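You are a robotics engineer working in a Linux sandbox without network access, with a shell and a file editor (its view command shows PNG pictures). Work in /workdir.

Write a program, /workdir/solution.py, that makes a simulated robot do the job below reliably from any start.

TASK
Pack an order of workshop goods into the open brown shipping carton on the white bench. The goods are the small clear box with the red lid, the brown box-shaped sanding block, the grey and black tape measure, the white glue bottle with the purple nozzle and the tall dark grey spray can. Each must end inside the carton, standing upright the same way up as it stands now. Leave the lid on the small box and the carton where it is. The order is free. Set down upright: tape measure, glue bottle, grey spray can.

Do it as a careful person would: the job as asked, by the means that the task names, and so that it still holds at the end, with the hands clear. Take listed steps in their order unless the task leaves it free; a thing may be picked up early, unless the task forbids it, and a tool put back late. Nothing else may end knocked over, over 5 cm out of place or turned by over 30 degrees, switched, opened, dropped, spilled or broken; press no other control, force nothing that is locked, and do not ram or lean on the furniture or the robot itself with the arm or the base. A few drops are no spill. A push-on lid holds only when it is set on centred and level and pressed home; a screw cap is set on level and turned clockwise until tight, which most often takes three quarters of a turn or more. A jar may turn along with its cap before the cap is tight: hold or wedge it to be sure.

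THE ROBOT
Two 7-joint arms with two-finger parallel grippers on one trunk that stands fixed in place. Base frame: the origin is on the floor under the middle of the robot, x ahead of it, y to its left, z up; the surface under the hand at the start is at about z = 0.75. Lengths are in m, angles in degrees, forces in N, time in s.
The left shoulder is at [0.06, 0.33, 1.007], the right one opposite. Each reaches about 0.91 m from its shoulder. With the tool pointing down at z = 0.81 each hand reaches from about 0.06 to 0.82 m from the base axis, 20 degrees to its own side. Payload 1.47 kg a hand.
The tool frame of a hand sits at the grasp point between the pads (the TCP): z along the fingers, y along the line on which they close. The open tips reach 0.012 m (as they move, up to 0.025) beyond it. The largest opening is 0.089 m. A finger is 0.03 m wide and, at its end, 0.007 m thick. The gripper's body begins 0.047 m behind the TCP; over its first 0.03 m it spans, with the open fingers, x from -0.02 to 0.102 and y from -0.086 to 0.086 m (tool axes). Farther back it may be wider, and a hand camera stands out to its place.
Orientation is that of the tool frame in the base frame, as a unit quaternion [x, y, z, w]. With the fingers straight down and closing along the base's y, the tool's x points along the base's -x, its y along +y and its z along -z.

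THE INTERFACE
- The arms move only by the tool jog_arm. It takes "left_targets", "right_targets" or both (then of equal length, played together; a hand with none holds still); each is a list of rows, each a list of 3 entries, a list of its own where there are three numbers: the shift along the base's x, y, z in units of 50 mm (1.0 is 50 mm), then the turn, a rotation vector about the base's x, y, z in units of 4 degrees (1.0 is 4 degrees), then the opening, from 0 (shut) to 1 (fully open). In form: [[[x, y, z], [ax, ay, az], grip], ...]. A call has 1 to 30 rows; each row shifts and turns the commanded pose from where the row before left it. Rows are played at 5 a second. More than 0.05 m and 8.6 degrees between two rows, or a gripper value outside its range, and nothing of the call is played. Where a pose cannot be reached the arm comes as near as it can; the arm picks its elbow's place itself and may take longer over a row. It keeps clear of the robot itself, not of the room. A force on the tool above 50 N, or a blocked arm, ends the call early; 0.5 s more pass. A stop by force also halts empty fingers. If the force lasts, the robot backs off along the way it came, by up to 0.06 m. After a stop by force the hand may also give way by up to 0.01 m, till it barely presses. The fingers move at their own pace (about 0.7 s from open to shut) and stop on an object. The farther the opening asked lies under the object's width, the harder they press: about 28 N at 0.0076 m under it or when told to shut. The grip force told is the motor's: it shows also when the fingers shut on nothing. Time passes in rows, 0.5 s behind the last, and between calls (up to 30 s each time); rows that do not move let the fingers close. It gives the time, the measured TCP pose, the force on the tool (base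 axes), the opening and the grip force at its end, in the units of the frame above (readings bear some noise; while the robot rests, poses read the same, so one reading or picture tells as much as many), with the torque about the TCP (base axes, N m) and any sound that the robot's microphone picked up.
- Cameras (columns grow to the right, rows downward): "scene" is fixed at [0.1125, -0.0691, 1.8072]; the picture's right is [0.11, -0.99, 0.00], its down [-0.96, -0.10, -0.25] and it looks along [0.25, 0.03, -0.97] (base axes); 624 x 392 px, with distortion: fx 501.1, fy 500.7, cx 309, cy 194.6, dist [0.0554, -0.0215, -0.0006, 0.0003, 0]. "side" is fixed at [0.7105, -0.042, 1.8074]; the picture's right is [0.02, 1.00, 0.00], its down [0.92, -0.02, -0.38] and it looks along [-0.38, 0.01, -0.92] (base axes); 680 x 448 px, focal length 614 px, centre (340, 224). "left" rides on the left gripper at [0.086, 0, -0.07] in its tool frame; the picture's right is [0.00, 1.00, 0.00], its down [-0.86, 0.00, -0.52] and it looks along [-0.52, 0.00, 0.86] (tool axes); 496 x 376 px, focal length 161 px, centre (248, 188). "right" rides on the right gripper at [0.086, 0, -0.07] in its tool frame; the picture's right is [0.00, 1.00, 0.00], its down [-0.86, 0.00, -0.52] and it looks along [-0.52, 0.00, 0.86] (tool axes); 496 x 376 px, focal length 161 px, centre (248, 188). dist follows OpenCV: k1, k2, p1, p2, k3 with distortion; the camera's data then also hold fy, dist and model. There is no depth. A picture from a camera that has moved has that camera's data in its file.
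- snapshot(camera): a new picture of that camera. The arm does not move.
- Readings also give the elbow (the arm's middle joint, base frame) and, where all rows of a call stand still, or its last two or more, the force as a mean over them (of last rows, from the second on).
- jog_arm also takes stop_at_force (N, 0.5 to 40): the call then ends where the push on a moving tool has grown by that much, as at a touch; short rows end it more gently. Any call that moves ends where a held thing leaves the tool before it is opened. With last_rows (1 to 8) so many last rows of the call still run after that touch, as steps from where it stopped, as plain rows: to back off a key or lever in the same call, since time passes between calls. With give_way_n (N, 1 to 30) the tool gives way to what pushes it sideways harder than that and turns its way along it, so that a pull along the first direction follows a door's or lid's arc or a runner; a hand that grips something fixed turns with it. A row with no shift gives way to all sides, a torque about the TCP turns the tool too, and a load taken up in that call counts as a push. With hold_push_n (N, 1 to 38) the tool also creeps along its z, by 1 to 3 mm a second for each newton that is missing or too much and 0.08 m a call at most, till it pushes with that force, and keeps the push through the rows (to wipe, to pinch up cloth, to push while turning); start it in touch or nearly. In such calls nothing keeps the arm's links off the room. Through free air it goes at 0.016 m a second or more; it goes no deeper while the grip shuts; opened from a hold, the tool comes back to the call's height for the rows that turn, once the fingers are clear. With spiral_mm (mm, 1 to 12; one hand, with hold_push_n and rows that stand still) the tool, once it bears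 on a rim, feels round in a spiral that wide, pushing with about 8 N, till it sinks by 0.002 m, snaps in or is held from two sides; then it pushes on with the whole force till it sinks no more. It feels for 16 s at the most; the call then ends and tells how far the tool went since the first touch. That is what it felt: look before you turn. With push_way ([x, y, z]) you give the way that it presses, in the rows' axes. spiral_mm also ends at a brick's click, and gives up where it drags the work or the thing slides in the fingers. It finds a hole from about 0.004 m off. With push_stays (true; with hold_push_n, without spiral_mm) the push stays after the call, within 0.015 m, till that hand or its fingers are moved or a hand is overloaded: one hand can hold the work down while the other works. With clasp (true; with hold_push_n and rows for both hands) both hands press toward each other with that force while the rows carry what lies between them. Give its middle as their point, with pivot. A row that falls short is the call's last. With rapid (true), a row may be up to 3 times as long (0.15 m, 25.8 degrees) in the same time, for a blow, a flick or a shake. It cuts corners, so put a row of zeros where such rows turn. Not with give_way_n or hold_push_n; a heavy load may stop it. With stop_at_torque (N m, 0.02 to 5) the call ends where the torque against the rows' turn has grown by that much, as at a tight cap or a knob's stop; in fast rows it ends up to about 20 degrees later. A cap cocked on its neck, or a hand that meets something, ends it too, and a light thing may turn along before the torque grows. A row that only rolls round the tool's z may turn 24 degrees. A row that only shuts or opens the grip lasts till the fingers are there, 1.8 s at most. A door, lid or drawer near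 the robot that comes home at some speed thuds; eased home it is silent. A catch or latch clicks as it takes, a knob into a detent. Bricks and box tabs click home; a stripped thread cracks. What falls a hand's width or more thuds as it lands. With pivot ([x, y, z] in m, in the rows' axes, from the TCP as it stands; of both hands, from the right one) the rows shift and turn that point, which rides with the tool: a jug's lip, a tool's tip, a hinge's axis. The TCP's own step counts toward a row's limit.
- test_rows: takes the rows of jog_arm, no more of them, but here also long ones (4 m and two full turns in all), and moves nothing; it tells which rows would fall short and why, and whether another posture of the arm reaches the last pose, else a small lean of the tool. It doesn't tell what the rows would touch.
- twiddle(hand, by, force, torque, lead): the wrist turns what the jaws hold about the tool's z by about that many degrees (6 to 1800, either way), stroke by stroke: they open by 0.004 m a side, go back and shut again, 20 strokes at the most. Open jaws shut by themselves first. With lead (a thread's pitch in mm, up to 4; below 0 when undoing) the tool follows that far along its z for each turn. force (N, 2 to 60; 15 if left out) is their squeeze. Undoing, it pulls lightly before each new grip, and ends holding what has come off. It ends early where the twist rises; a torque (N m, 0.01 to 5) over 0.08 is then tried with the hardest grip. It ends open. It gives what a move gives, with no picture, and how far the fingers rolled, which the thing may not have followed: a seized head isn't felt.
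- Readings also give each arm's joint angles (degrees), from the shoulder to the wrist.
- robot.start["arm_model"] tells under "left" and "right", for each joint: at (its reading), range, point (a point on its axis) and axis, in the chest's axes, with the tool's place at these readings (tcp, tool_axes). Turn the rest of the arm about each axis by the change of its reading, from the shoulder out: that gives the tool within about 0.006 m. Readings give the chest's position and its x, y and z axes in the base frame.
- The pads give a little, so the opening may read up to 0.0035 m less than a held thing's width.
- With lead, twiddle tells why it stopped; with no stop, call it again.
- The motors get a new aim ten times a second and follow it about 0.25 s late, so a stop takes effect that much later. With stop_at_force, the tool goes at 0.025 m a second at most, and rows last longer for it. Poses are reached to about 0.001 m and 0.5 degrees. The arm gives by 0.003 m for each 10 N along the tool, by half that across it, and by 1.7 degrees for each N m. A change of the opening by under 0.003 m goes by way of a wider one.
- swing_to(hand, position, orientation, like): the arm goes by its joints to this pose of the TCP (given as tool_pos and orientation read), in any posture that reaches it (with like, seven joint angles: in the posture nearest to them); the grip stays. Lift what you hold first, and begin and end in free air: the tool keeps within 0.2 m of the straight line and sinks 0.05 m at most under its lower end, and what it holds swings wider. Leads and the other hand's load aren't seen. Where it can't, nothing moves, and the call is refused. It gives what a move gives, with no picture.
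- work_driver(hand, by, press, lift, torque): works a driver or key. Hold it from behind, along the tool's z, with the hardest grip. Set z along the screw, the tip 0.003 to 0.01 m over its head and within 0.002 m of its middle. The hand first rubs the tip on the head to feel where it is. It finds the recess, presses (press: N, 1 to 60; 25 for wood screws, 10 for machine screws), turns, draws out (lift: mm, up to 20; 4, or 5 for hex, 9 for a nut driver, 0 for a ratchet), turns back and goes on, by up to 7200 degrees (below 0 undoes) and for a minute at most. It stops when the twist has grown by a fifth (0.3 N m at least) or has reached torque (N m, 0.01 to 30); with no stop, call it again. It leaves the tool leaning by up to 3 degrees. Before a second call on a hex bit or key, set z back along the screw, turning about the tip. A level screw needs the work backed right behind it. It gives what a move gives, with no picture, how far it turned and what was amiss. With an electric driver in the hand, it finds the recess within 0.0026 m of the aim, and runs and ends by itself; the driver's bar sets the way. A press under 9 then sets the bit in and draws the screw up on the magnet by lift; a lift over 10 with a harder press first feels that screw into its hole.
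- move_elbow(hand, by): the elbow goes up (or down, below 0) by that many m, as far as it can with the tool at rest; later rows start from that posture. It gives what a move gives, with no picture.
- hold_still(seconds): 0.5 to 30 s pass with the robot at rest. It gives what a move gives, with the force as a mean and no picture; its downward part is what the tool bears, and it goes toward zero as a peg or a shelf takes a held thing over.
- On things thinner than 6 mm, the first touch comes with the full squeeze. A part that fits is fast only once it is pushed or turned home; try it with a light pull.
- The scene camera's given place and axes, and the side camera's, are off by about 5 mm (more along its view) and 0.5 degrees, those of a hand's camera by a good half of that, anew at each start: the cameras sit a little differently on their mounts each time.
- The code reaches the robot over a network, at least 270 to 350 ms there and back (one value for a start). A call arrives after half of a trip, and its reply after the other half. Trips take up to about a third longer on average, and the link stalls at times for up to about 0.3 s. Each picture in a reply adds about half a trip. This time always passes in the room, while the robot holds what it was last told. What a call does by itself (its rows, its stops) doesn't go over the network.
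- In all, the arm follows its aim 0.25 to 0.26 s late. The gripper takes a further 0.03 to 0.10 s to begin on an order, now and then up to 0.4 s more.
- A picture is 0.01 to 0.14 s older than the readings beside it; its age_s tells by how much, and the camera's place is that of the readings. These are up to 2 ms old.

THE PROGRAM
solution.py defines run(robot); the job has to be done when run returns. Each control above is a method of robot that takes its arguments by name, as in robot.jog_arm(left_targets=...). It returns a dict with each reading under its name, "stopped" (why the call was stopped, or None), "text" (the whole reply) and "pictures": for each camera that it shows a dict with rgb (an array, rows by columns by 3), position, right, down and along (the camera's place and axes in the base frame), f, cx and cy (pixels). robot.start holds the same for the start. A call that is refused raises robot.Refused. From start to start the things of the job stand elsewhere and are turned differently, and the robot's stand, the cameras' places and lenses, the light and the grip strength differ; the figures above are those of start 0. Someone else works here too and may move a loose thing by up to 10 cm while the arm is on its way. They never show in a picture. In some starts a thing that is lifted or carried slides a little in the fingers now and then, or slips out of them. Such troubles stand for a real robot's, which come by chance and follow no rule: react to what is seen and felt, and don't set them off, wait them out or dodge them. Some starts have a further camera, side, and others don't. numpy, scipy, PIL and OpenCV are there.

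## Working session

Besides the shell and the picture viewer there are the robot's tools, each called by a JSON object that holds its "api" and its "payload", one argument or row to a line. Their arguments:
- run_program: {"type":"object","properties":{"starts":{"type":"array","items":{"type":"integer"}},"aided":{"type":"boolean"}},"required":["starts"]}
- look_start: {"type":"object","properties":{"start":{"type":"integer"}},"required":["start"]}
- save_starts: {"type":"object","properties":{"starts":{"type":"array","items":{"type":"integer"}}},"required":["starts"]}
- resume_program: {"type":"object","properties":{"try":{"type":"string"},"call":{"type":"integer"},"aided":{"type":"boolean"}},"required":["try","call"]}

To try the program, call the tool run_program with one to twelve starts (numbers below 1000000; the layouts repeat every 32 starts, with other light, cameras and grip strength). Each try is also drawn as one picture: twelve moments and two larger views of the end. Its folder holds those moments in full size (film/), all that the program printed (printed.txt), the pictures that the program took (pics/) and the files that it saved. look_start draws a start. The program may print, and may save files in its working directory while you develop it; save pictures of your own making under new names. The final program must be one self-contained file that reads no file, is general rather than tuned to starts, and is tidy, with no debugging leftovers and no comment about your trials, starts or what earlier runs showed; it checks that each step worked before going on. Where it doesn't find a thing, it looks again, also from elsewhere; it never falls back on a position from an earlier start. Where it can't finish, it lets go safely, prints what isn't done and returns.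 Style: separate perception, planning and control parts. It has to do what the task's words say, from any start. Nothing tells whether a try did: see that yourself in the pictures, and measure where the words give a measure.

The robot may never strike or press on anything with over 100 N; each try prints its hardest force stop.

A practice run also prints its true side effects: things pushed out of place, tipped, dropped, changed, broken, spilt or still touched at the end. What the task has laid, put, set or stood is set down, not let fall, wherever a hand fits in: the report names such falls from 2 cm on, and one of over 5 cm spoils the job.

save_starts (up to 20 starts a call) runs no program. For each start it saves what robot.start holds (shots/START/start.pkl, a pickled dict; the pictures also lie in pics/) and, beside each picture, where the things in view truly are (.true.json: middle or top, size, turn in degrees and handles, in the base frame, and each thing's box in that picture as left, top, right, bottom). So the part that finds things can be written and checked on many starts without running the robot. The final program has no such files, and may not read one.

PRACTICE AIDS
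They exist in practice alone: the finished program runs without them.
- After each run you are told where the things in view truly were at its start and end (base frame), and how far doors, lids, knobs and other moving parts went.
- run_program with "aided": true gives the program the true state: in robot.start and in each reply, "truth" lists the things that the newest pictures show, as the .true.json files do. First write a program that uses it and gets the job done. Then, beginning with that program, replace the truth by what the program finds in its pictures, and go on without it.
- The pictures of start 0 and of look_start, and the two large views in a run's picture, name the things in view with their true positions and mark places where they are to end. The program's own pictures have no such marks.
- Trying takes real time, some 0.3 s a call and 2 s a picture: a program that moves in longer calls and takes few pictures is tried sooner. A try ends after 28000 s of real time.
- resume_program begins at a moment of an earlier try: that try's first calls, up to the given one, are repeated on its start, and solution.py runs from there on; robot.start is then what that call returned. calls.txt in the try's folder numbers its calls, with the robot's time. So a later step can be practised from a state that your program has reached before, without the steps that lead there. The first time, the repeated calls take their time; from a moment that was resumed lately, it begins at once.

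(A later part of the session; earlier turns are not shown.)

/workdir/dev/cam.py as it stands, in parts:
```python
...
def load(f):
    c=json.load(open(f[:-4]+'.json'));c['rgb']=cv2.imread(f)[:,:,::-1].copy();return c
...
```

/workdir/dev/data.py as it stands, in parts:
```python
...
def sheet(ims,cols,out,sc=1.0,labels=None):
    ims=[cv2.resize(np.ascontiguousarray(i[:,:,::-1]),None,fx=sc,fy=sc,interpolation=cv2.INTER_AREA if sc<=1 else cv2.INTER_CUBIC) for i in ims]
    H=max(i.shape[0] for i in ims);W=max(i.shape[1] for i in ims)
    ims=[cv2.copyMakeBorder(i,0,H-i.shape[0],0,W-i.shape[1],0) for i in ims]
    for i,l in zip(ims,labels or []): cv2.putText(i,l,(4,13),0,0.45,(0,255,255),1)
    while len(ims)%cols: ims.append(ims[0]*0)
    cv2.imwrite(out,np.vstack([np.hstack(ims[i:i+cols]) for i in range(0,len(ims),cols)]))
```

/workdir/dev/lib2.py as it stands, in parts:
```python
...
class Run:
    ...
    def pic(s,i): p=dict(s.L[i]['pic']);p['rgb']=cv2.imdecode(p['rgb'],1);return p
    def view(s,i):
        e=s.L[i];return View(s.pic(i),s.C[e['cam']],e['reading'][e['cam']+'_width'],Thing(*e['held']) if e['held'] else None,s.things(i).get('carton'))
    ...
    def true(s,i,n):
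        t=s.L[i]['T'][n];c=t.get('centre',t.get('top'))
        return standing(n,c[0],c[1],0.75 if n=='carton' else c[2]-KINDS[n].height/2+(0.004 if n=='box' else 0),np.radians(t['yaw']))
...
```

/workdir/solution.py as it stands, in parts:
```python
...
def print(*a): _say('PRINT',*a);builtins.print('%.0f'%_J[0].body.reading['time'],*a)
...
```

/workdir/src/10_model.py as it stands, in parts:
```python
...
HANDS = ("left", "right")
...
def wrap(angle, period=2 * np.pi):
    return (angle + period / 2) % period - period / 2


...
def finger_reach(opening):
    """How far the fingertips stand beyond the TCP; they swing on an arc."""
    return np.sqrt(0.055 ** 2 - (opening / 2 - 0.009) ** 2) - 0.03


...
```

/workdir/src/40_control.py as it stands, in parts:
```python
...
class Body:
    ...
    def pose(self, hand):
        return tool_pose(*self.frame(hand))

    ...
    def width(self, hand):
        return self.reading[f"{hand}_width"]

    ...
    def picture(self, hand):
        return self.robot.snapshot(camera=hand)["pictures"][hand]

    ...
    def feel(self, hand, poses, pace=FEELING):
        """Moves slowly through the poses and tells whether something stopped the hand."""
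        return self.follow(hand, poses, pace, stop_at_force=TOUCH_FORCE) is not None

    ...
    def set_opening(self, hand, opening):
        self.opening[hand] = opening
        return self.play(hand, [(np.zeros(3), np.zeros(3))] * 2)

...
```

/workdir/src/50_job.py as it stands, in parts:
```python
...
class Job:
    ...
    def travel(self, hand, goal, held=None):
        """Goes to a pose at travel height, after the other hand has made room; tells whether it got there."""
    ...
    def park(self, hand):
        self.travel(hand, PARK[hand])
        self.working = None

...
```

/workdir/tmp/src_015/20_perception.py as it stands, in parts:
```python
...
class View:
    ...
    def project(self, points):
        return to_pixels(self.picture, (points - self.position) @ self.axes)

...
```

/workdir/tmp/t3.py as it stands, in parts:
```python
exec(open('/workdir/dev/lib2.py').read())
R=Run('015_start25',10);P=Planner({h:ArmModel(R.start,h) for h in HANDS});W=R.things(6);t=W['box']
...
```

```bash
cd /workdir; awk '$1>=240 && $1<=560' runs/016_start7/log.txt | grep  "next_step\|set_opening\|transfer<take \[\|travel<set\|touch_down\|PRINT\|find [^c]\|has_moved" | cut -c1-250; echo; awk '$1>=90 && $1<=830' runs/016_start10/log.txt | grep  "next_step\|set_opening<close\|transfer<take \[\|travel<set\|PRINT\|find [^c]\|find can\|INJ" | cut -c1-250
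```

```text
242     jog r touch_down<lower [ 0.731 -0.246  0.803] [-154.   -0.] w 0.0618 F [-0.2, -0.3, 0.9] elb 2 stopped in row 5 (right hand): the force on the tool changed by as muc
244     jog r set_opening<transfer [ 0.73  -0.246  0.802] [-154.   -0.] w 0.0773 F [-0.4, 0.7, -0.4] elb 2 
249   next_step right tape(0.413,-0.007,75)[e 1,1,-1] room 25 lean 30 pose [ 0.413 -0.007  0.798  1.308  0.524] -> right tape(0.735,-0.335,-49)[e 323,-327,55] room 12 lean 30 pose [ 0.735 -0.335  0.804  5.429  0.524] cpu 2.4
274   has_moved False tape(0.412,-0.007,75)[e 0,1,-1] q0.74 c1.0 cpu 0.0
274     jog r set_opening<close_on [ 0.413 -0.007  0.798] [74. 30.] w 0.0319 F [0.4, -0.1, 0.0] elb 0 
277     jog r transfer<take [ 0.411 -0.007  0.962] [74. 30.] w 0.0 F [0.3, 0.6, -0.1] elb 0 stopped in row 9 (right hand): the held thing left the tool; the comma
281 PRINT Looking again: the tape measure slipped out of the fingers.
299   find tape(0.414,0.005,76)[e 0,1,3] q0.59 c2.6 cpu 1.8
299   next_step right tape(0.414,0.005,76)[e 0,1,3] room 25 lean 30 pose [0.414 0.005 0.798 1.319 0.524] -> right tape(0.735,-0.336,-49)[e 321,-340,58] room 12 lean 30 pose [ 0.735 -0.336  0.804  5.425  0.524] cpu 2.2
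314 PRINT Looking again: this grip on the tape measure lacks room.
314   next_step right tape(0.414,0.004,73)[e -0,-0,0] room 25 lean 0 pose [ 0.409 -0.01   0.798 -1.859  0.   ] -> right tape(0.560,-0.205,116)[e 146,-209,43] room 15 lean 0 pose [ 0.566 -0.219  0.804  5.163  0.   ] cpu 2.0
339   has_moved False tape(0.415,0.005,73)[e 1,1,0] q0.69 c1.0 cpu 0.0
339     jog r set_opening<close_on [ 0.411 -0.008  0.798] [-107.   -0.] w 0.032 F [0.1, 0.7, 0.4] elb 0 
341     jog r transfer<take [ 0.41  -0.009  1.054] [-107.   -0.] w 0.0 F [-0.1, -0.1, 0.7] elb 0 stopped in row 12 (right hand): the held thing left the tool; the comm
346 PRINT Looking again: the tape measure slipped out of the fingers.
369   find tape(0.337,-0.006,96)[e 16,3,-1 tilt90] q0.52 c2.5 cpu 2.0
369   next_step right tape(0.337,-0.006,96)[e 16,3,-1 tilt90] room 25 lean 30 pose [ 0.337 -0.006  0.798  1.671  0.524] -> right tape(0.735,-0.335,-49)[e 414,-326,34 tilt90] room 12 lean 30 pose [ 0.735 -0.335  0.804  5.426  0.524] cpu 2.2
398 PRINT Looking again: the tape measure is at another place now.
398   next_step SLIDE left tape(0.320,-0.008,-83,lying)[e -1,1,0 tilt90] [ 0.32  -0.008  0.807  0.     0.   ] [0.35  0.    0.807 0.    0.   ] cpu 0.3
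409     jog l touch_down<slide [ 0.32  -0.009  0.828] [-0.  0.] w 0.0201 F [-0.1, -0.4, 0.4] elb 0 
419     jog l touch_down<slide [ 0.32  -0.009  0.807] [0. 0.] w 0.0201 F [0.0, 0.1, -0.2] elb 0 stopped in row 17 (left hand): the force on the tool changed by as muc
429   next_step left tape(0.349,-0.003,-82,lying)[e -1,-1,1 tilt90] room 25 lean 65 pose [ 0.346 -0.003  0.778 -3.008 -0.436] -> left tape(0.350,0.000,180)[e 0,2,83 tilt90] room 25 lean 65 pose [ 0.35  -0.012  0.786  1.571  1.134] cpu 0.6
452   has_moved False tape(0.349,-0.003,-83,lying)[e -1,-1,0 tilt90] q0.67 c1.0 cpu 0.0
452     jog l set_opening<close_on [ 0.345 -0.004  0.777] [-173.  -25.] w 0.072 F [-0.2, 0.5, -0.4] elb 0 
454     jog l transfer<take [ 0.347 -0.004  1.033] [-173.  -25.] w 0.072 F [0.5, -0.2, -2.4] elb 0 
458     jog l travel<set_down [ 0.347 -0.015  1.049] [-44.  19.] w 0.072 F [0.9, 0.1, -3.1] elb 1 
465     jog l travel<set_down [ 0.347 -0.027  1.042] [89. 65.] w 0.072 F [0.3, 0.0, -3.0] elb 4 
472     jog l travel<set_down [ 0.346 -0.027  1.041] [90. 65.] w 0.072 F [0.1, -0.4, -2.9] elb 3 
472     jog l touch_down<lower [ 0.351 -0.012  0.808] [90. 65.] w 0.072 F [-0.1, 0.0, -3.0] elb 7 
484     jog l touch_down<lower [ 0.35  -0.013  0.789] [90. 65.] w 0.072 F [0.3, 0.1, -3.1] elb 7 stopped in row 16 (left hand): the force on the tool changed by as muc
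488     jog l set_opening<transfer [ 0.351 -0.013  0.789] [90. 65.] w 0.0855 F [0.1, -0.3, -0.9] elb 7 
493   next_step right tape(0.350,0.000,180)[e -1,2,0] room 25 lean 0 pose [0.335 0.    0.798 3.142 0.   ] -> right tape(0.560,-0.205,-64)[e 209,-203,-64] room 15 lean 0 pose [ 0.566 -0.218  0.804  5.165  0.   ] cpu 2.3
523   has_moved False tape(0.351,-0.002,-180)[e 0,0,0] q0.79 c1.0 cpu 0.0
523     jog r set_opening<close_on [ 0.337 -0.002  0.799] [-180.    0.] w 0.0322 F [-0.9, -0.1, -1.1] elb 0 
526     jog r transfer<take [ 0.336 -0.003  1.052] [-180.   -0.] w 0.0322 F [-0.3, -0.2, -3.0] elb 0 
529     jog r travel<set_down [ 0.464 -0.121  1.053] [44. -0.] w 0.0322 F [0.7, 1.3, -2.3] elb 0 
536     jog r travel<set_down [ 0.565 -0.216  1.053] [-64.  -0.] w 0.0322 F [0.6, -1.0, -2.7] elb 0 
541     jog r touch_down<lower [ 0.566 -0.218  0.828] [-64.   0.] w 0.0322 F [0.1, -0.1, -1.9] elb 2 
552     jog r touch_down<lower [ 0.567 -0.218  0.805] [-64.  -0.] w 0.0322 F [-1.0, 0.4, -1.1] elb 2 stopped in row 18 (right hand): the force on the tool changed by as mu
557     jog r set_opening<transfer [ 0.567 -0.218  0.805] [-64.  -0.] w 0.0466 F [-0.4, 1.0, 0.1] elb 2 

95     jog r set_opening<close_on [ 0.348 -0.199  0.81 ] [90.  0.] w 0.0499 F [0.7, 0.1, 0.0] elb 0 
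97     jog r transfer<take [ 0.349 -0.201  1.064] [90. -0.] w 0.0499 F [0.7, 0.0, -0.8] elb 0 
100 INJECT box carry 0.47 14 30
100     jog r travel<set_down [ 0.603 -0.202  1.066] [-48.  -0.] w 0.0 F [0.1, 0.0, -0.4] elb 0 
107     jog r travel<set_down [ 0.647 -0.202  1.067] [-72.  -0.] w 0.0 F [-0.4, -0.7, 0.1] elb 0 
109 PRINT Looking again: the small box with the red lid slipped out of the fingers.
126   find box(0.150,0.565,153)[e -233,872,-64 tilt76] q0.34 c0.2 cpu 0.7
126   next_step right block(0.371,-0.008,92)[e 3,3,0] room 21 lean 30 pose [ 0.371 -0.008  0.779  1.608  0.524] -> right block(0.630,-0.249,-116)[e 262,-238,-28] room 23 lean 30 pose [ 0.63  -0.249  0.785  4.251  0.524] cpu 8.3
160     jog r set_opening<close_on [ 0.367 -0.011  0.779] [91. 30.] w 0.0623 F [0.7, -0.7, 0.5] elb 0 
163     jog r transfer<take [ 0.37  -0.01   0.933] [91. 31.] w 0.0 F [-0.2, 0.6, 2.2] elb 0 stopped in row 9 (right hand): the held thing left the tool; the comma
167 PRINT Looking again: the sanding block slipped out of the fingers.
186   find block(0.369,-0.007,92)[e 1,3,0] q0.61 c2.6 cpu 0.6
186   next_step right block(0.369,-0.007,92)[e 1,3,0] room 21 lean 30 pose [ 0.369 -0.007  0.779  1.606  0.524] -> right block(0.630,-0.249,-116)[e 262,-239,-28] room 23 lean 30 pose [ 0.63  -0.249  0.785  4.251  0.524] cpu 7.9
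220     jog r set_opening<close_on [ 0.368 -0.01   0.779] [91. 30.] w 0.0623 F [-0.6, 0.1, 0.4] elb 0 
222     jog r transfer<take [ 0.366 -0.009  1.034] [91. 30.] w 0.0623 F [-0.5, 0.2, -0.1] elb 0 
225     jog r travel<set_down [ 0.538 -0.17   1.034] [-46.  30.] w 0.0623 F [-0.6, 0.6, -0.8] elb 2 
232     jog r travel<set_down [ 0.626 -0.251  1.034] [-116.   30.] w 0.0623 F [-0.3, 0.8, -0.5] elb 4 
255   next_step right tape(0.475,0.160,75)[e 4,0,2] room 25 lean 0 pose [0.475 0.16  0.798 1.314 0.   ] -> right tape(0.626,-0.107,-41)[e 155,-267,66] room 25 lean 0 pose [ 0.626 -0.107  0.804  5.56   0.   ] cpu 4.6
282     jog r set_opening<close_on [0.472 0.159 0.799] [73.  0.] w 0.0317 F [-0.1, -0.4, 0.1] elb 0 
284     jog r transfer<take [0.471 0.16  1.052] [73.  0.] w 0.0317 F [0.2, -0.7, -2.2] elb 0 
287     jog r travel<set_down [ 0.627 -0.108  1.053] [-42.  -0.] w 0.0317 F [0.6, -0.2, -2.1] elb 3 
312   next_step right glue(0.400,0.319,158)[e 2,1,-7] room 25 lean 30 pose [0.4   0.319 0.905 1.185 0.524] -> right glue(0.728,-0.281,34)[e 330,-599,49] room 14 lean 30 pose [ 0.728 -0.281  0.911  5.298  0.524] cpu 2.8
337     jog r set_opening<close_on [0.399 0.318 0.906] [73. 30.] w 0.0292 F [-0.3, -0.1, -0.7] elb 1 
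339     jog r transfer<take [0.395 0.318 1.159] [73. 30.] w 0.0292 F [0.5, -0.8, -3.2] elb 1 
343     jog r travel<set_down [0.453 0.212 1.163] [50. 30.] w 0.0 F [0.7, -0.9, 1.2] elb 0 stopped in row 8 (right hand): the held thing left the tool; the comma
345 PRINT Looking again: the glue bottle slipped out of the fingers.
361   find box(0.459,-0.324,34)[e 76,-17,-3 tilt76] q0.29 c0.7 cpu 0.9
361   find glue(0.407,0.189,1,lying)[e 2,1,0 tilt90] q0.37 c3.0 cpu 4.9
361   next_step right box(0.459,-0.324,34)[e 76,-17,-3 tilt76] room 13 lean 0 pose [ 0.386 -0.372  0.81  -2.557  0.   ] -> right box(0.710,-0.109,79)[e 327,198,42 tilt76] room 10 lean 0 pose [ 0.691 -0.2    0.816  4.512  0.   ] cpu 2.4
380 PRINT Looking again: the small box with the red lid is not where it was seen.
403   find box(0.406,-0.347,35)[e 23,-40,-2 tilt76] q0.28 c3.1 cpu 0.8
403   next_step right box(0.406,-0.347,35)[e 23,-40,-2 tilt76] room 25 lean 0 pose [ 0.334 -0.397  0.81  -2.527  0.   ] -> right box(0.710,-0.108,79)[e 327,199,42 tilt76] room 10 lean 0 pose [ 0.691 -0.2    0.816  4.513  0.   ] cpu 2.2
431 PRINT Looking again: the small box with the red lid is at another place now.
431   next_step right box(0.407,-0.280,47)[e 24,27,10 tilt76] room 25 lean 0 pose [ 0.346 -0.344  0.81  -2.324  0.   ] -> right box(0.710,-0.108,79)[e 327,199,42 tilt76] room 10 lean 0 pose [ 0.691 -0.2    0.816  4.513  0.   ] cpu 2.1
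438 PRINT Looking again: the small box with the red lid is not where it was seen.
458   find box not found cpu 0.8
501   find box not found cpu 1.4
549   find box not found cpu 1.6
598   find box not found cpu 1.6
598   next_step left glue(0.407,0.189,1,lying)[e 2,1,0 tilt90] room 25 lean 70 pose [ 0.407  0.197  0.779 -1.552 -0.349] -> left glue(0.370,0.180,0)[e -35,-8,-1 tilt90] room 25 lean 70 pose [ 0.37   0.188  0.83  -1.571  1.222] cpu 0.7
627     jog l set_opening<close_on [0.407 0.196 0.779] [-89. -20.] w 0.0652 F [-0.3, -0.2, 0.3] elb 0 
630     jog l transfer<take [0.406 0.195 1.035] [-89. -20.] w 0.0652 F [-0.1, -0.1, -3.3] elb 0 
633     jog l travel<set_down [0.37  0.207 1.084] [-90.  70.] w 0.0652 F [-0.1, 0.0, -2.4] elb 19 
659   next_step right glue(0.370,0.180,0)[e -1,-4,-3] room 25 lean 30 pose [0.37  0.18  0.905 2.356 0.524] -> right glue(0.716,-0.088,-101)[e 345,-272,76] room 25 lean 30 pose [ 0.716 -0.088  0.911  6.869  0.524] cpu 2.2
689     jog r set_opening<close_on [0.369 0.183 0.905] [147.  30.] w 0.0292 F [0.6, 0.4, -0.3] elb 1 
691     jog r transfer<take [0.358 0.171 1.16 ] [147.  30.] w 0.0292 F [0.7, -0.5, -2.1] elb 1 
694     jog r travel<set_down [ 0.716 -0.087  1.16 ] [34. 30.] w 0.0292 F [0.0, 0.5, -2.3] elb 2 
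720   next_step right can(0.463,0.031,0)[e 2,-2,0] room 25 lean 30 pose [ 0.463  0.031  0.932 -0.785  0.524] -> right can(0.730,-0.199,49)[e 269,-232,0] room 25 lean 30 pose [ 0.73  -0.199  0.938  6.345  0.524] cpu 1.1
741     jog r set_opening<close_on [0.458 0.035 0.932] [-45.  30.] w 0.0517 F [-0.1, 0.5, 0.1] elb 0 
743     jog r transfer<take [0.458 0.032 1.187] [-45.  30.] w 0.0517 F [0.7, -0.5, -3.3] elb 0 
746 INJECT can carry 0.24 3 15
746     jog r travel<set_down [ 0.73  -0.198  1.187] [ 3. 30.] w 0.0 F [0.2, 0.1, 0.2] elb 1 
751 PRINT Looking again: the spray can slipped out of the fingers.
768   find box(0.398,-0.351,35)[e 15,-44,-2 tilt76] q0.31 c2.5 cpu 0.8
768   find can(0.331,0.015,78,lying)[e -14,7,0 tilt90] q0.42 c0.2 cpu 3.0
768   next_step left can(0.331,0.015,78,lying)[e -14,7,0 tilt90] room 25 lean -70 pose [0.348 0.012 0.78  2.939 0.349] -> left can(0.350,0.000,160)[e 5,-8,0 tilt90] room 25 lean -70 pose [ 0.349 -0.004  0.875  4.363 -1.222] cpu 1.3
790 PRINT Looking again: the spray can is at another place now.
790   next_step left can(0.345,0.008,-98,lying)[e -0,0,0 tilt90] room 25 lean 70 pose [ 0.327  0.01   0.78   3.007 -0.349] -> left can(0.350,0.000,-60)[e 5,-8,0 tilt90] room 25 lean 70 pose [0.353 0.002 0.875 3.665 1.222] cpu 1.5
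812     jog l set_opening<close_on [0.327 0.011 0.781] [173. -20.] w 0.0512 F [-0.5, 0.4, 0.7] elb 0 
815     jog l transfer<take [0.327 0.008 0.9  ] [172. -21.] w 0.0002 F [-0.4, 0.0, 1.4] elb 0 stopped in row 7 (left hand): the held thing left the tool; the comman
819 PRINT Looking again: the spray can slipped out of the fingers.
830 PRINT n
```

```bash
cd /workdir; cat dev/lib2.py | tail -5; cat dev/data.py | head -30; cat > dev/show.py <<'EOF'
exec(open('/workdir/dev/lib2.py').read())
ims=[];R={}
for a in sys.argv[2:]:
    d,I=a.split(':')
    if d not in R: R[d]=Run(d,400)
    for i in I.split(','):
        im=R[d].pic(int(i))['rgb'].copy();cv2.putText(im,d[4:]+':'+i,(4,14),0,.5,(255,255,0),1);ims.append(im)
n=3 if len(ims)>4 else 2
while len(ims)%n: ims.append(ims[0]*0)
cv2.imwrite('/workdir/tmp/'+sys.argv[1]+'.png',np.vstack([np.hstack(ims[k:k+n]) for k in range(0,len(ims),n)])[...,::-1])
EOF
awk '$1>=590 && $1<=660' runs/016_start6/log.txt | grep "pic\|next\|reach_down" | cut -c1-200;  awk '$1>=275 && $1<=330' runs/016_start20/log.txt | grep "pic\|next\|find" | cut -c1-200
```

```text
    if im is None: im=v.picture['rgb'].copy();im[v.clear<.5]//=2
    for t in things:
        P=[t.to_world(c) for _,c in t.kind.parts] or [t.to_world(ring(.1645,.1245,0,.22))]
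        for p in P: cv2.polylines(im,[cv2.convexHull((v.project(p)[0]*8).round().astype(np.int32))],True,col,1,cv2.LINE_AA,3)
    return im
import pickle,glob,numpy as np,cv2,sys
def loadrun(d): return pickle.load(open(d+'/log.pkl','rb'))
def sheet(ims,cols,out,sc=1.0,labels=None):
    ims=[cv2.resize(np.ascontiguousarray(i[:,:,::-1]),None,fx=sc,fy=sc,interpolation=cv2.INTER_AREA if sc<=1 else cv2.INTER_CUBIC) for i in ims]
    H=max(i.shape[0] for i in ims);W=max(i.shape[1] for i in ims)
    ims=[cv2.copyMakeBorder(i,0,H-i.shape[0],0,W-i.shape[1],0) for i in ims]
    for i,l in zip(ims,labels or []): cv2.putText(i,l,(4,13),0,0.45,(0,255,255),1)
    while len(ims)%cols: ims.append(ims[0]*0)
    cv2.imwrite(out,np.vstack([np.hstack(ims[i:i+cols]) for i in range(0,len(ims),cols)]))
595   pic 51 right look_over<search_after<take
599   pic 52 right look_over<search_after<take
603   pic 53 right look_over<look_into_carton<search_after
608   pic 54 right look_over<look_into_carton<search_after
608   next_step left can(0.589,0.161,95,lying)[e 0,1,0 tilt90] room 25 lean -70 pose [ 0.607  0.162  0.78  -3.058  0.349] -> left can(0.350,0.000,160)[e -239,-160,0 tilt90] room 25 lean -70 pose [ 0.3
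628   pic 55 left hover<close_on<transfer
628     jog l reach_down<close_on [0.607 0.161 0.876] [-176.   20.] w 0.0848 F [0.4, 0.6, -0.4] elb 0 stopped in row 21 (left hand): the force on the tool changed by as muc
639   next_step left can(0.589,0.160,94,lying)[e -0,0,0 tilt90] room 25 lean 70 pose [ 0.606  0.162  0.78   0.077 -0.349] -> left can(0.350,0.000,160)[e -239,-160,0 tilt90] room 25 lean 70 pose [ 0.34
648   pic 56 left hover<close_on<transfer
648     jog l reach_down<close_on [0.607 0.161 0.874] [  5. -20.] w 0.0853 F [-0.3, -0.6, 0.9] elb 0 stopped in row 21 (left hand): the force on the tool changed by as muc
659   next_step left can(0.590,0.159,94,lying)[e 1,-1,0 tilt90] room 25 lean -70 pose [ 0.607  0.161  0.78  -3.064  0.349] -> left can(0.350,0.000,160)[e -239,-160,0 tilt90] room 25 lean -70 pose [ 0.
279   pic 26 right look_over<search_after<take
282   pic 27 right look_over<search_after<take
286   pic 28 right look_over<look_into_carton<search_after
290   pic 29 right look_over<look_into_carton<search_after
290   find_carton carton(0.721,-0.254,9)[e 1,-0,0] cpu 1.8
290   find glue(0.715,-0.017,73,lying)[e -2,4,3 tilt90] q0.38 c1.7 cpu 4.3
290   next_step right can(0.459,0.301,0)[e 1,-0,0] room 25 lean 30 pose [0.459 0.301 0.932 1.309 0.524] -> right can(0.805,-0.197,-36)[e 347,-498,0] room 25 lean 30 pose [ 0.805 -0.197  0.938  0.689  
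306   pic 30 right hover<close_on<transfer
315   pic 31 right close_on<transfer<take
320   pic 32 right close_on<transfer<take
```

```bash
cd /workdir; python3 dev/show.py a 016_start6:51,55 016_start25:54,58 016_start20:27,28
```

```text
(no output)
```

View /workdir/tmp/a.png

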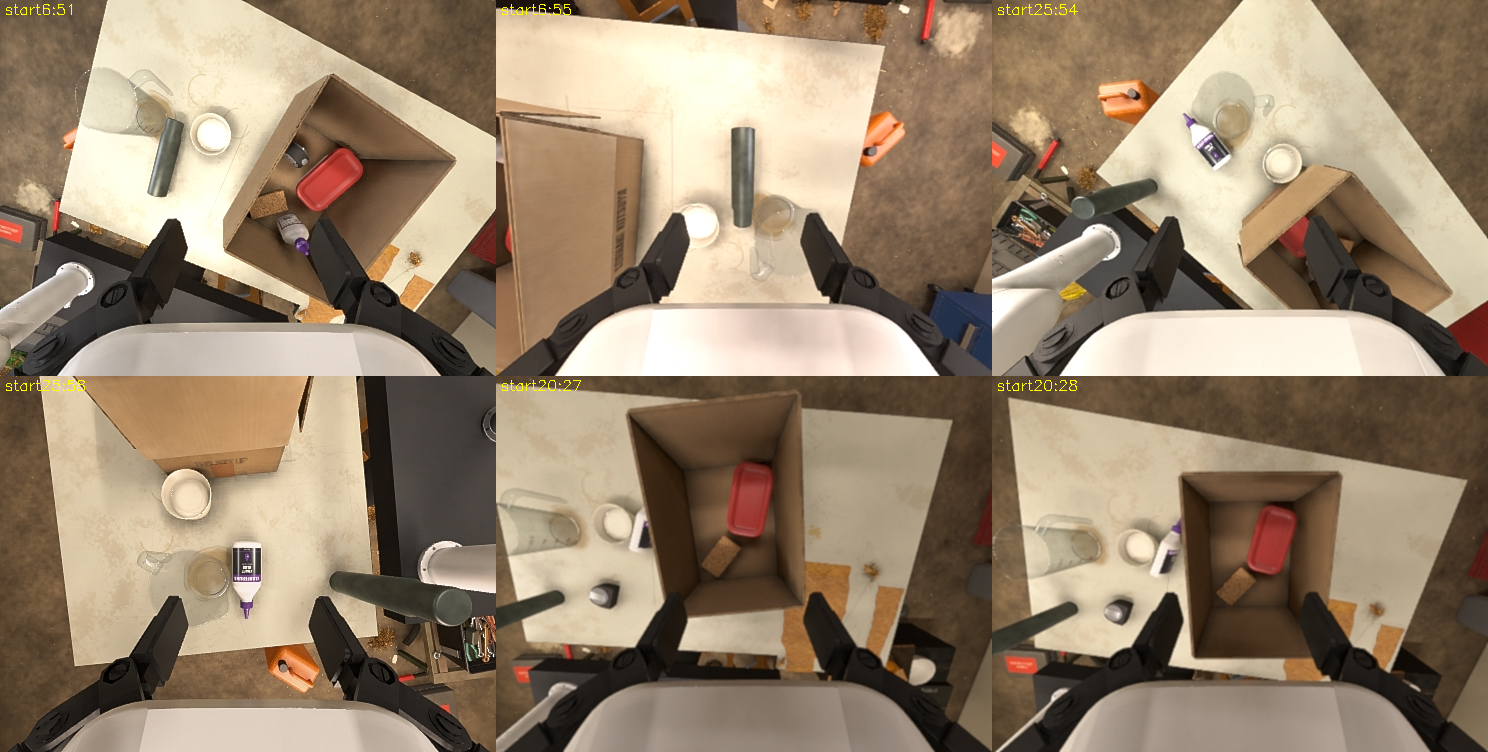

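View /workdir/runs/016_start10/film.png

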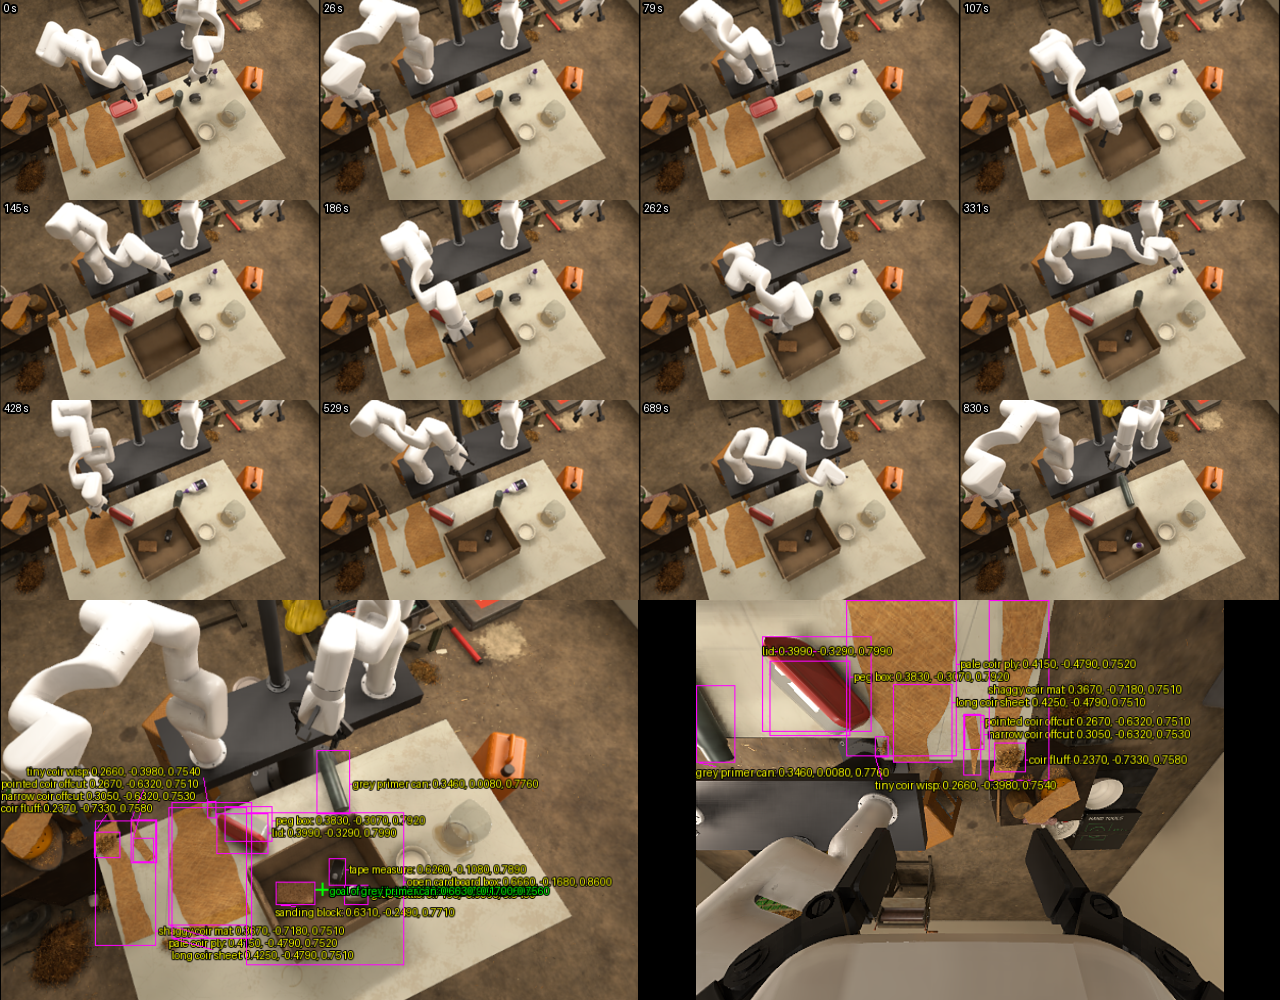

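```bash
cd /workdir; cat src/10_model.py src/20_perception.py src/30_plan.py src/40_control.py src/50_job.py > solution.py; cat >> solution.py <<'EOF'

def run(robot):
    job=Job(robot);b=job.body
    for h in HANDS: job.park(h)
    t=[t for t in robot.start['truth'] if t['name']=='glue bottle'][0];c=t['centre'];yaw=np.radians(t['yaw'])
    h='left'
    for turn in (0,np.pi/2,np.pi/4):
        hd=wrap(yaw+turn,np.pi)
        b.opening[h]=0.08
        job.travel(h,np.array([c[0],c[1],1.05,hd,0]))
        for z in (0.165,0.16,0.155,0.15,0.145,0.14,0.135):
            st=b.feel(h,[np.array([c[0],c[1],0.75+z,hd,0])])
            b.set_opening(h,0)
            w=b.width(h);print(round(np.degrees(turn)),z,st,'z %.4f'%(b.pose(h)[2]-0.75),'w',w,'tip %.4f'%(b.pose(h)[2]-0.75-finger_reach(w)),b.reading[h+'_force'])
            b.set_opening(h,0.08)
EOF
```

```text
(no output)
```

{"api": "run_program", "payload": {
  "starts": [10],
  "aided": true
}}

```text
start 10: the program ran to its end; ended at 155 s after 80 calls; force stops 0; side effects: none; picture: runs/017_start10/film.png
truly, at the start (base frame, m): peg box middle [0.35, -0.29, 0.78], turned -90.0 degrees; carton top [0.662, -0.17, 0.756], turned 94.0 degrees; sanding block middle [0.368, -0.011, 0.765], turned -88.0 degrees; tape measure middle [0.471, 0.16, 0.783], turned 73.0 degrees; glue bottle middle [0.398, 0.318, 0.837], turned 165.0 degrees; grey primer can middle [0.461, 0.033, 0.857], turned -142.0 degrees; lid middle [0.35, -0.29, 0.809], turned -90.0 degrees; open cardboard box middle [0.665, -0.168, 0.86], turned 94.0 degrees; measuring jug middle [0.685, 0.29, 0.822], turned -30.0 degrees; latex dish middle [0.7, 0.115, 0.775], turned -90.0 degrees; tiny coir wisp middle [0.266,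 -0.398, 0.754]; pale coir ply middle [0.415, -0.479, 0.752], its own corners [[0.246, -0.415, 0.752], [0.249, -0.514, 0.752], [0.582, -0.576, 0.752], [0.587, -0.393, 0.752]], 100% lying open; long coir sheet middle [0.425, -0.479, 0.751], its own corners [[0.226, -0.414, 0.751], [0.228, -0.514, 0.751], [0.622, -0.576, 0.751], [0.629, -0.396, 0.751]], 100% lying open
truly, at the end (base frame, m): peg box middle [0.35, -0.29, 0.78], turned -90.0 degrees; carton top [0.662, -0.17, 0.756], turned 94.0 degrees; sanding block middle [0.368, -0.011, 0.765], turned -88.0 degrees; tape measure middle [0.471, 0.16, 0.783], turned 73.0 degrees; glue bottle middle [0.398, 0.318, 0.837], turned 167.0 degrees; grey primer can middle [0.461, 0.033, 0.857], turned -142.0 degrees; measuring jug middle [0.685, 0.29, 0.822], turned -30.0 degrees; latex dish middle [0.7, 0.115, 0.775], turned -90.0 degrees; narrow coir offcut middle [0.305, -0.632, 0.753], its own corners [[0.263, -0.627, 0.753], [0.275, -0.659, 0.753], [0.343, -0.635, 0.753], [0.339, -0.608, 0.753]], 100% lying open; pointed coir offcut middle [0.267, -0.632, 0.751], its own corners [[0.189, -0.634, 0.751], [0.189, -0.64, 0.751], [0.347, -0.633, 0.751], [0.342, -0.604, 0.751]], 100% lying open; coir fluff middle [0.237, -0.733, 0.758]; shaggy coir mat middle [0.367, -0.718, 0.751], its own corners [[0.171, -0.682, 0.748], [0.178, -0.755, 0.749], [0.558, -0.761, 0.752], [0.563, -0.676, 0.752]], 100% lying open; pale coir ply middle [0.415, -0.479, 0.752], its own corners [[0.246, -0.415, 0.752], [0.249, -0.514, 0.752], [0.582, -0.576, 0.752], [0.587, -0.393, 0.752]], 100% lying open; long coir sheet middle [0.425, -0.479, 0.751], its own corners [[0.226, -0.414, 0.751], [0.228, -0.514, 0.751], [0.622, -0.576, 0.751],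 [0.629, -0.396, 0.751]], 100% lying open; tiny coir wisp middle [0.266, -0.398, 0.754]
0 0.165 False z 0.1650 w 0.0292 tip 0.1403 [0.4, 0.3, 1.0]
0 0.16 False z 0.1600 w 0.0291 tip 0.1353 [-1.0, 0.1, 0.4]
0 0.155 False z 0.1553 w 0.0294 tip 0.1306 [0.1, 0.3, 0.1]
0 0.15 False z 0.1495 w 0.0293 tip 0.1248 [-0.8, -0.6, -0.4]
0 0.145 False z 0.1454 w 0.0291 tip 0.1207 [0.4, 0.3, -0.6]
0 0.14 False z 0.1402 w 0.0304 tip 0.1156 [-0.9, 0.1, 2.4]
0 0.135 False z 0.1350 w 0.0332 tip 0.1105 [0.3, -0.2, 0.7]
90 0.165 False z 0.1639 w 0.0293 tip 0.1392 [-0.1, -0.3, 0.1]
90 0.16 False z 0.1610 w 0.029 tip 0.1363 [0.9, -0.4, -0.4]
90 0.155 False z 0.1545 w 0.0295 tip 0.1298 [-0.5, 0.3, 0.0]
90 0.15 False z 0.1503 w 0.029 tip 0.1256 [0.3, -0.5, -0.2]
90 0.145 False z 0.1461 w 0.0314 tip 0.1215 [-1.0, -0.8, 3.1]
90 0.14 False z 0.1389 w 0.0398 tip 0.1150 [-1.2, 0.5, 1.8]
90 0.135 False z 0.1369 w 0.0416 tip 0.1132 [0.1, -1.0, 3.3]
45 0.165 False z 0.1642 w 0.0288 tip 0.1395 [-0.3, -0.6, 0.2]
45 0.16 False z 0.1604 w 0.029 tip 0.1357 [-0.4, 0.4, -0.1]
45 0.155 False z 0.1544 w 0.0291 tip 0.1297 [-0.4, 0.1, 0.8]
45 0.15 False z 0.1506 w 0.0293 tip 0.1259 [0.1, 0.2, -0.1]
45 0.145 False z 0.1452 w 0.0312 tip 0.1206 [-0.3, -1.0, -0.9]
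45 0.14 False z 0.1406 w 0.0356 tip 0.1163 [0.8, 0.7, 0.9]
45 0.135 False z 0.1352 w 0.0406 tip 0.1114 [-0.8, 0.4, 2.4]
```

```bash
cd /workdir; python3 - <<'EOF'
import json
for t in json.load(open([f for f in __import__('glob').glob('shots/10/**/*scene*.true.json',recursive=True)][0])):
    if isinstance(t,dict) and ('jug' in t['name'] or 'dish' in t['name'] or 'block' in t['name'] or 'tape' in t['name']): print(t)
EOF
cat > dev/jug.py <<'EOF'
exec(open('/workdir/dev/lib2.py').read())
ims=[]
for d in ['016_start25','016_start6','016_start20','016_start7','016_start8','016_start10','015_start21','015_start24']:
    R=Run(d,6);J=[t for t in R.start['truth'] if 'jug' in t['name']][0]['centre'];D=[t for t in R.start['truth'] if 'dish' in t['name']][0]['centre']
    for i in (0,1,3):
        v=R.view(i);c=v.project(np.array([(J[0]+D[0])/2,(J[1]+D[1])/2+.03,0.78]))[0]
        ims.append(cv2.getRectSubPix(v.picture['rgb'],(170,130),tuple(map(float,c))))
sheet(ims,6,'/workdir/tmp/a.png',1.6)
EOF
python3 dev/jug.py
```

```text
Traceback (most recent call last):
  File "/workdir/dev/jug.py", line 4, in <module>
    R=Run(d,6);J=[t for t in R.start['truth'] if 'jug' in t['name']][0]['centre'];D=[t for t in R.start['truth'] if 'dish' in t['name']][0]['centre']
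                                                                                    ~~~~~~~~~~~~~~~~~~~~~~~~~~~~~~~~~~~~~~~~~~~~~~~~~~~~^^^
IndexError: list index out of range
```

View /workdir/tmp/a.png

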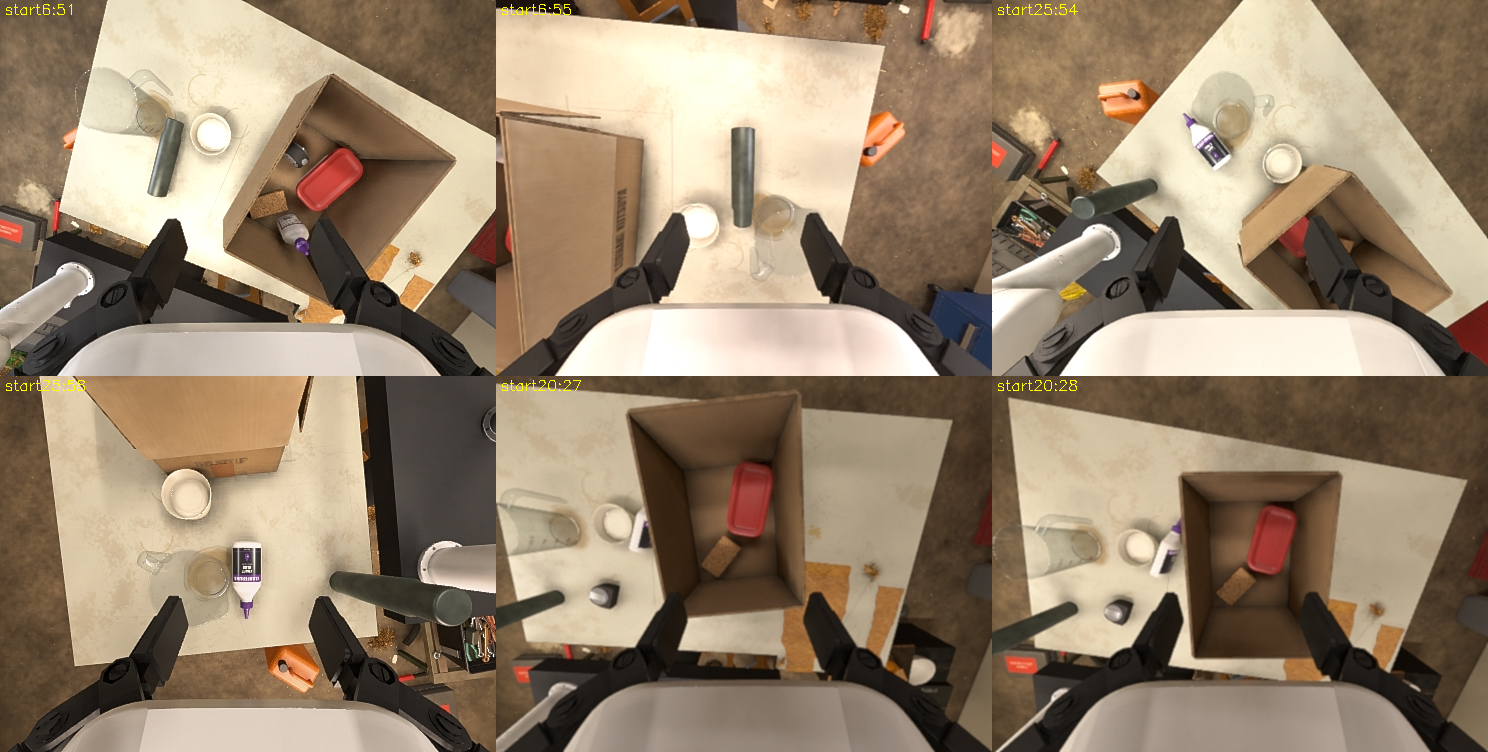

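```bash
cd /workdir; cat > dev/jug.py <<'EOF'
exec(open('/workdir/dev/lib2.py').read())
def fixtures(R):
    o={}
    for tr in [R.start['truth']]+[e['truth'] for e in R.L]:
        for t in tr or []:
            for k in('jug','dish'):
                if k in t['name']: o[k]=t
    return o
if __name__=='__main__':
  ims=[]
  for d in ['016_start25','016_start6','016_start20','016_start7','016_start8','016_start10','015_start21','015_start24']:
    R=Run(d,6);F=fixtures(R);J,D=F['jug']['centre'],F['dish']['centre']
    for i in (0,1,3):
        v=R.view(i);c=v.project(np.array([(J[0]+D[0])/2,(J[1]+D[1])/2+.03,0.78]))[0]
        ims.append(cv2.getRectSubPix(v.picture['rgb'],(170,130),tuple(map(float,c))))
  print(F)
  sheet(ims,6,'/workdir/tmp/b.png',1.6)
EOF
python3 dev/jug.py
```

```text
{'jug': {'name': 'measuring jug', 'centre': [0.685, 0.24, 0.822], 'size': [0.173, 0.12, 0.145], 'yaw': -30.0, 'tilt': 0, 'foot_top_z': [0.75, 0.895], 'handles': [[0.755, 0.2, 0.83]]}, 'dish': {'name': 'latex dish', 'centre': [0.7, 0.066, 0.775], 'size': [0.104, 0.101, 0.051], 'yaw': -90.0, 'tilt': 0, 'foot_top_z': [0.75, 0.801]}}
```

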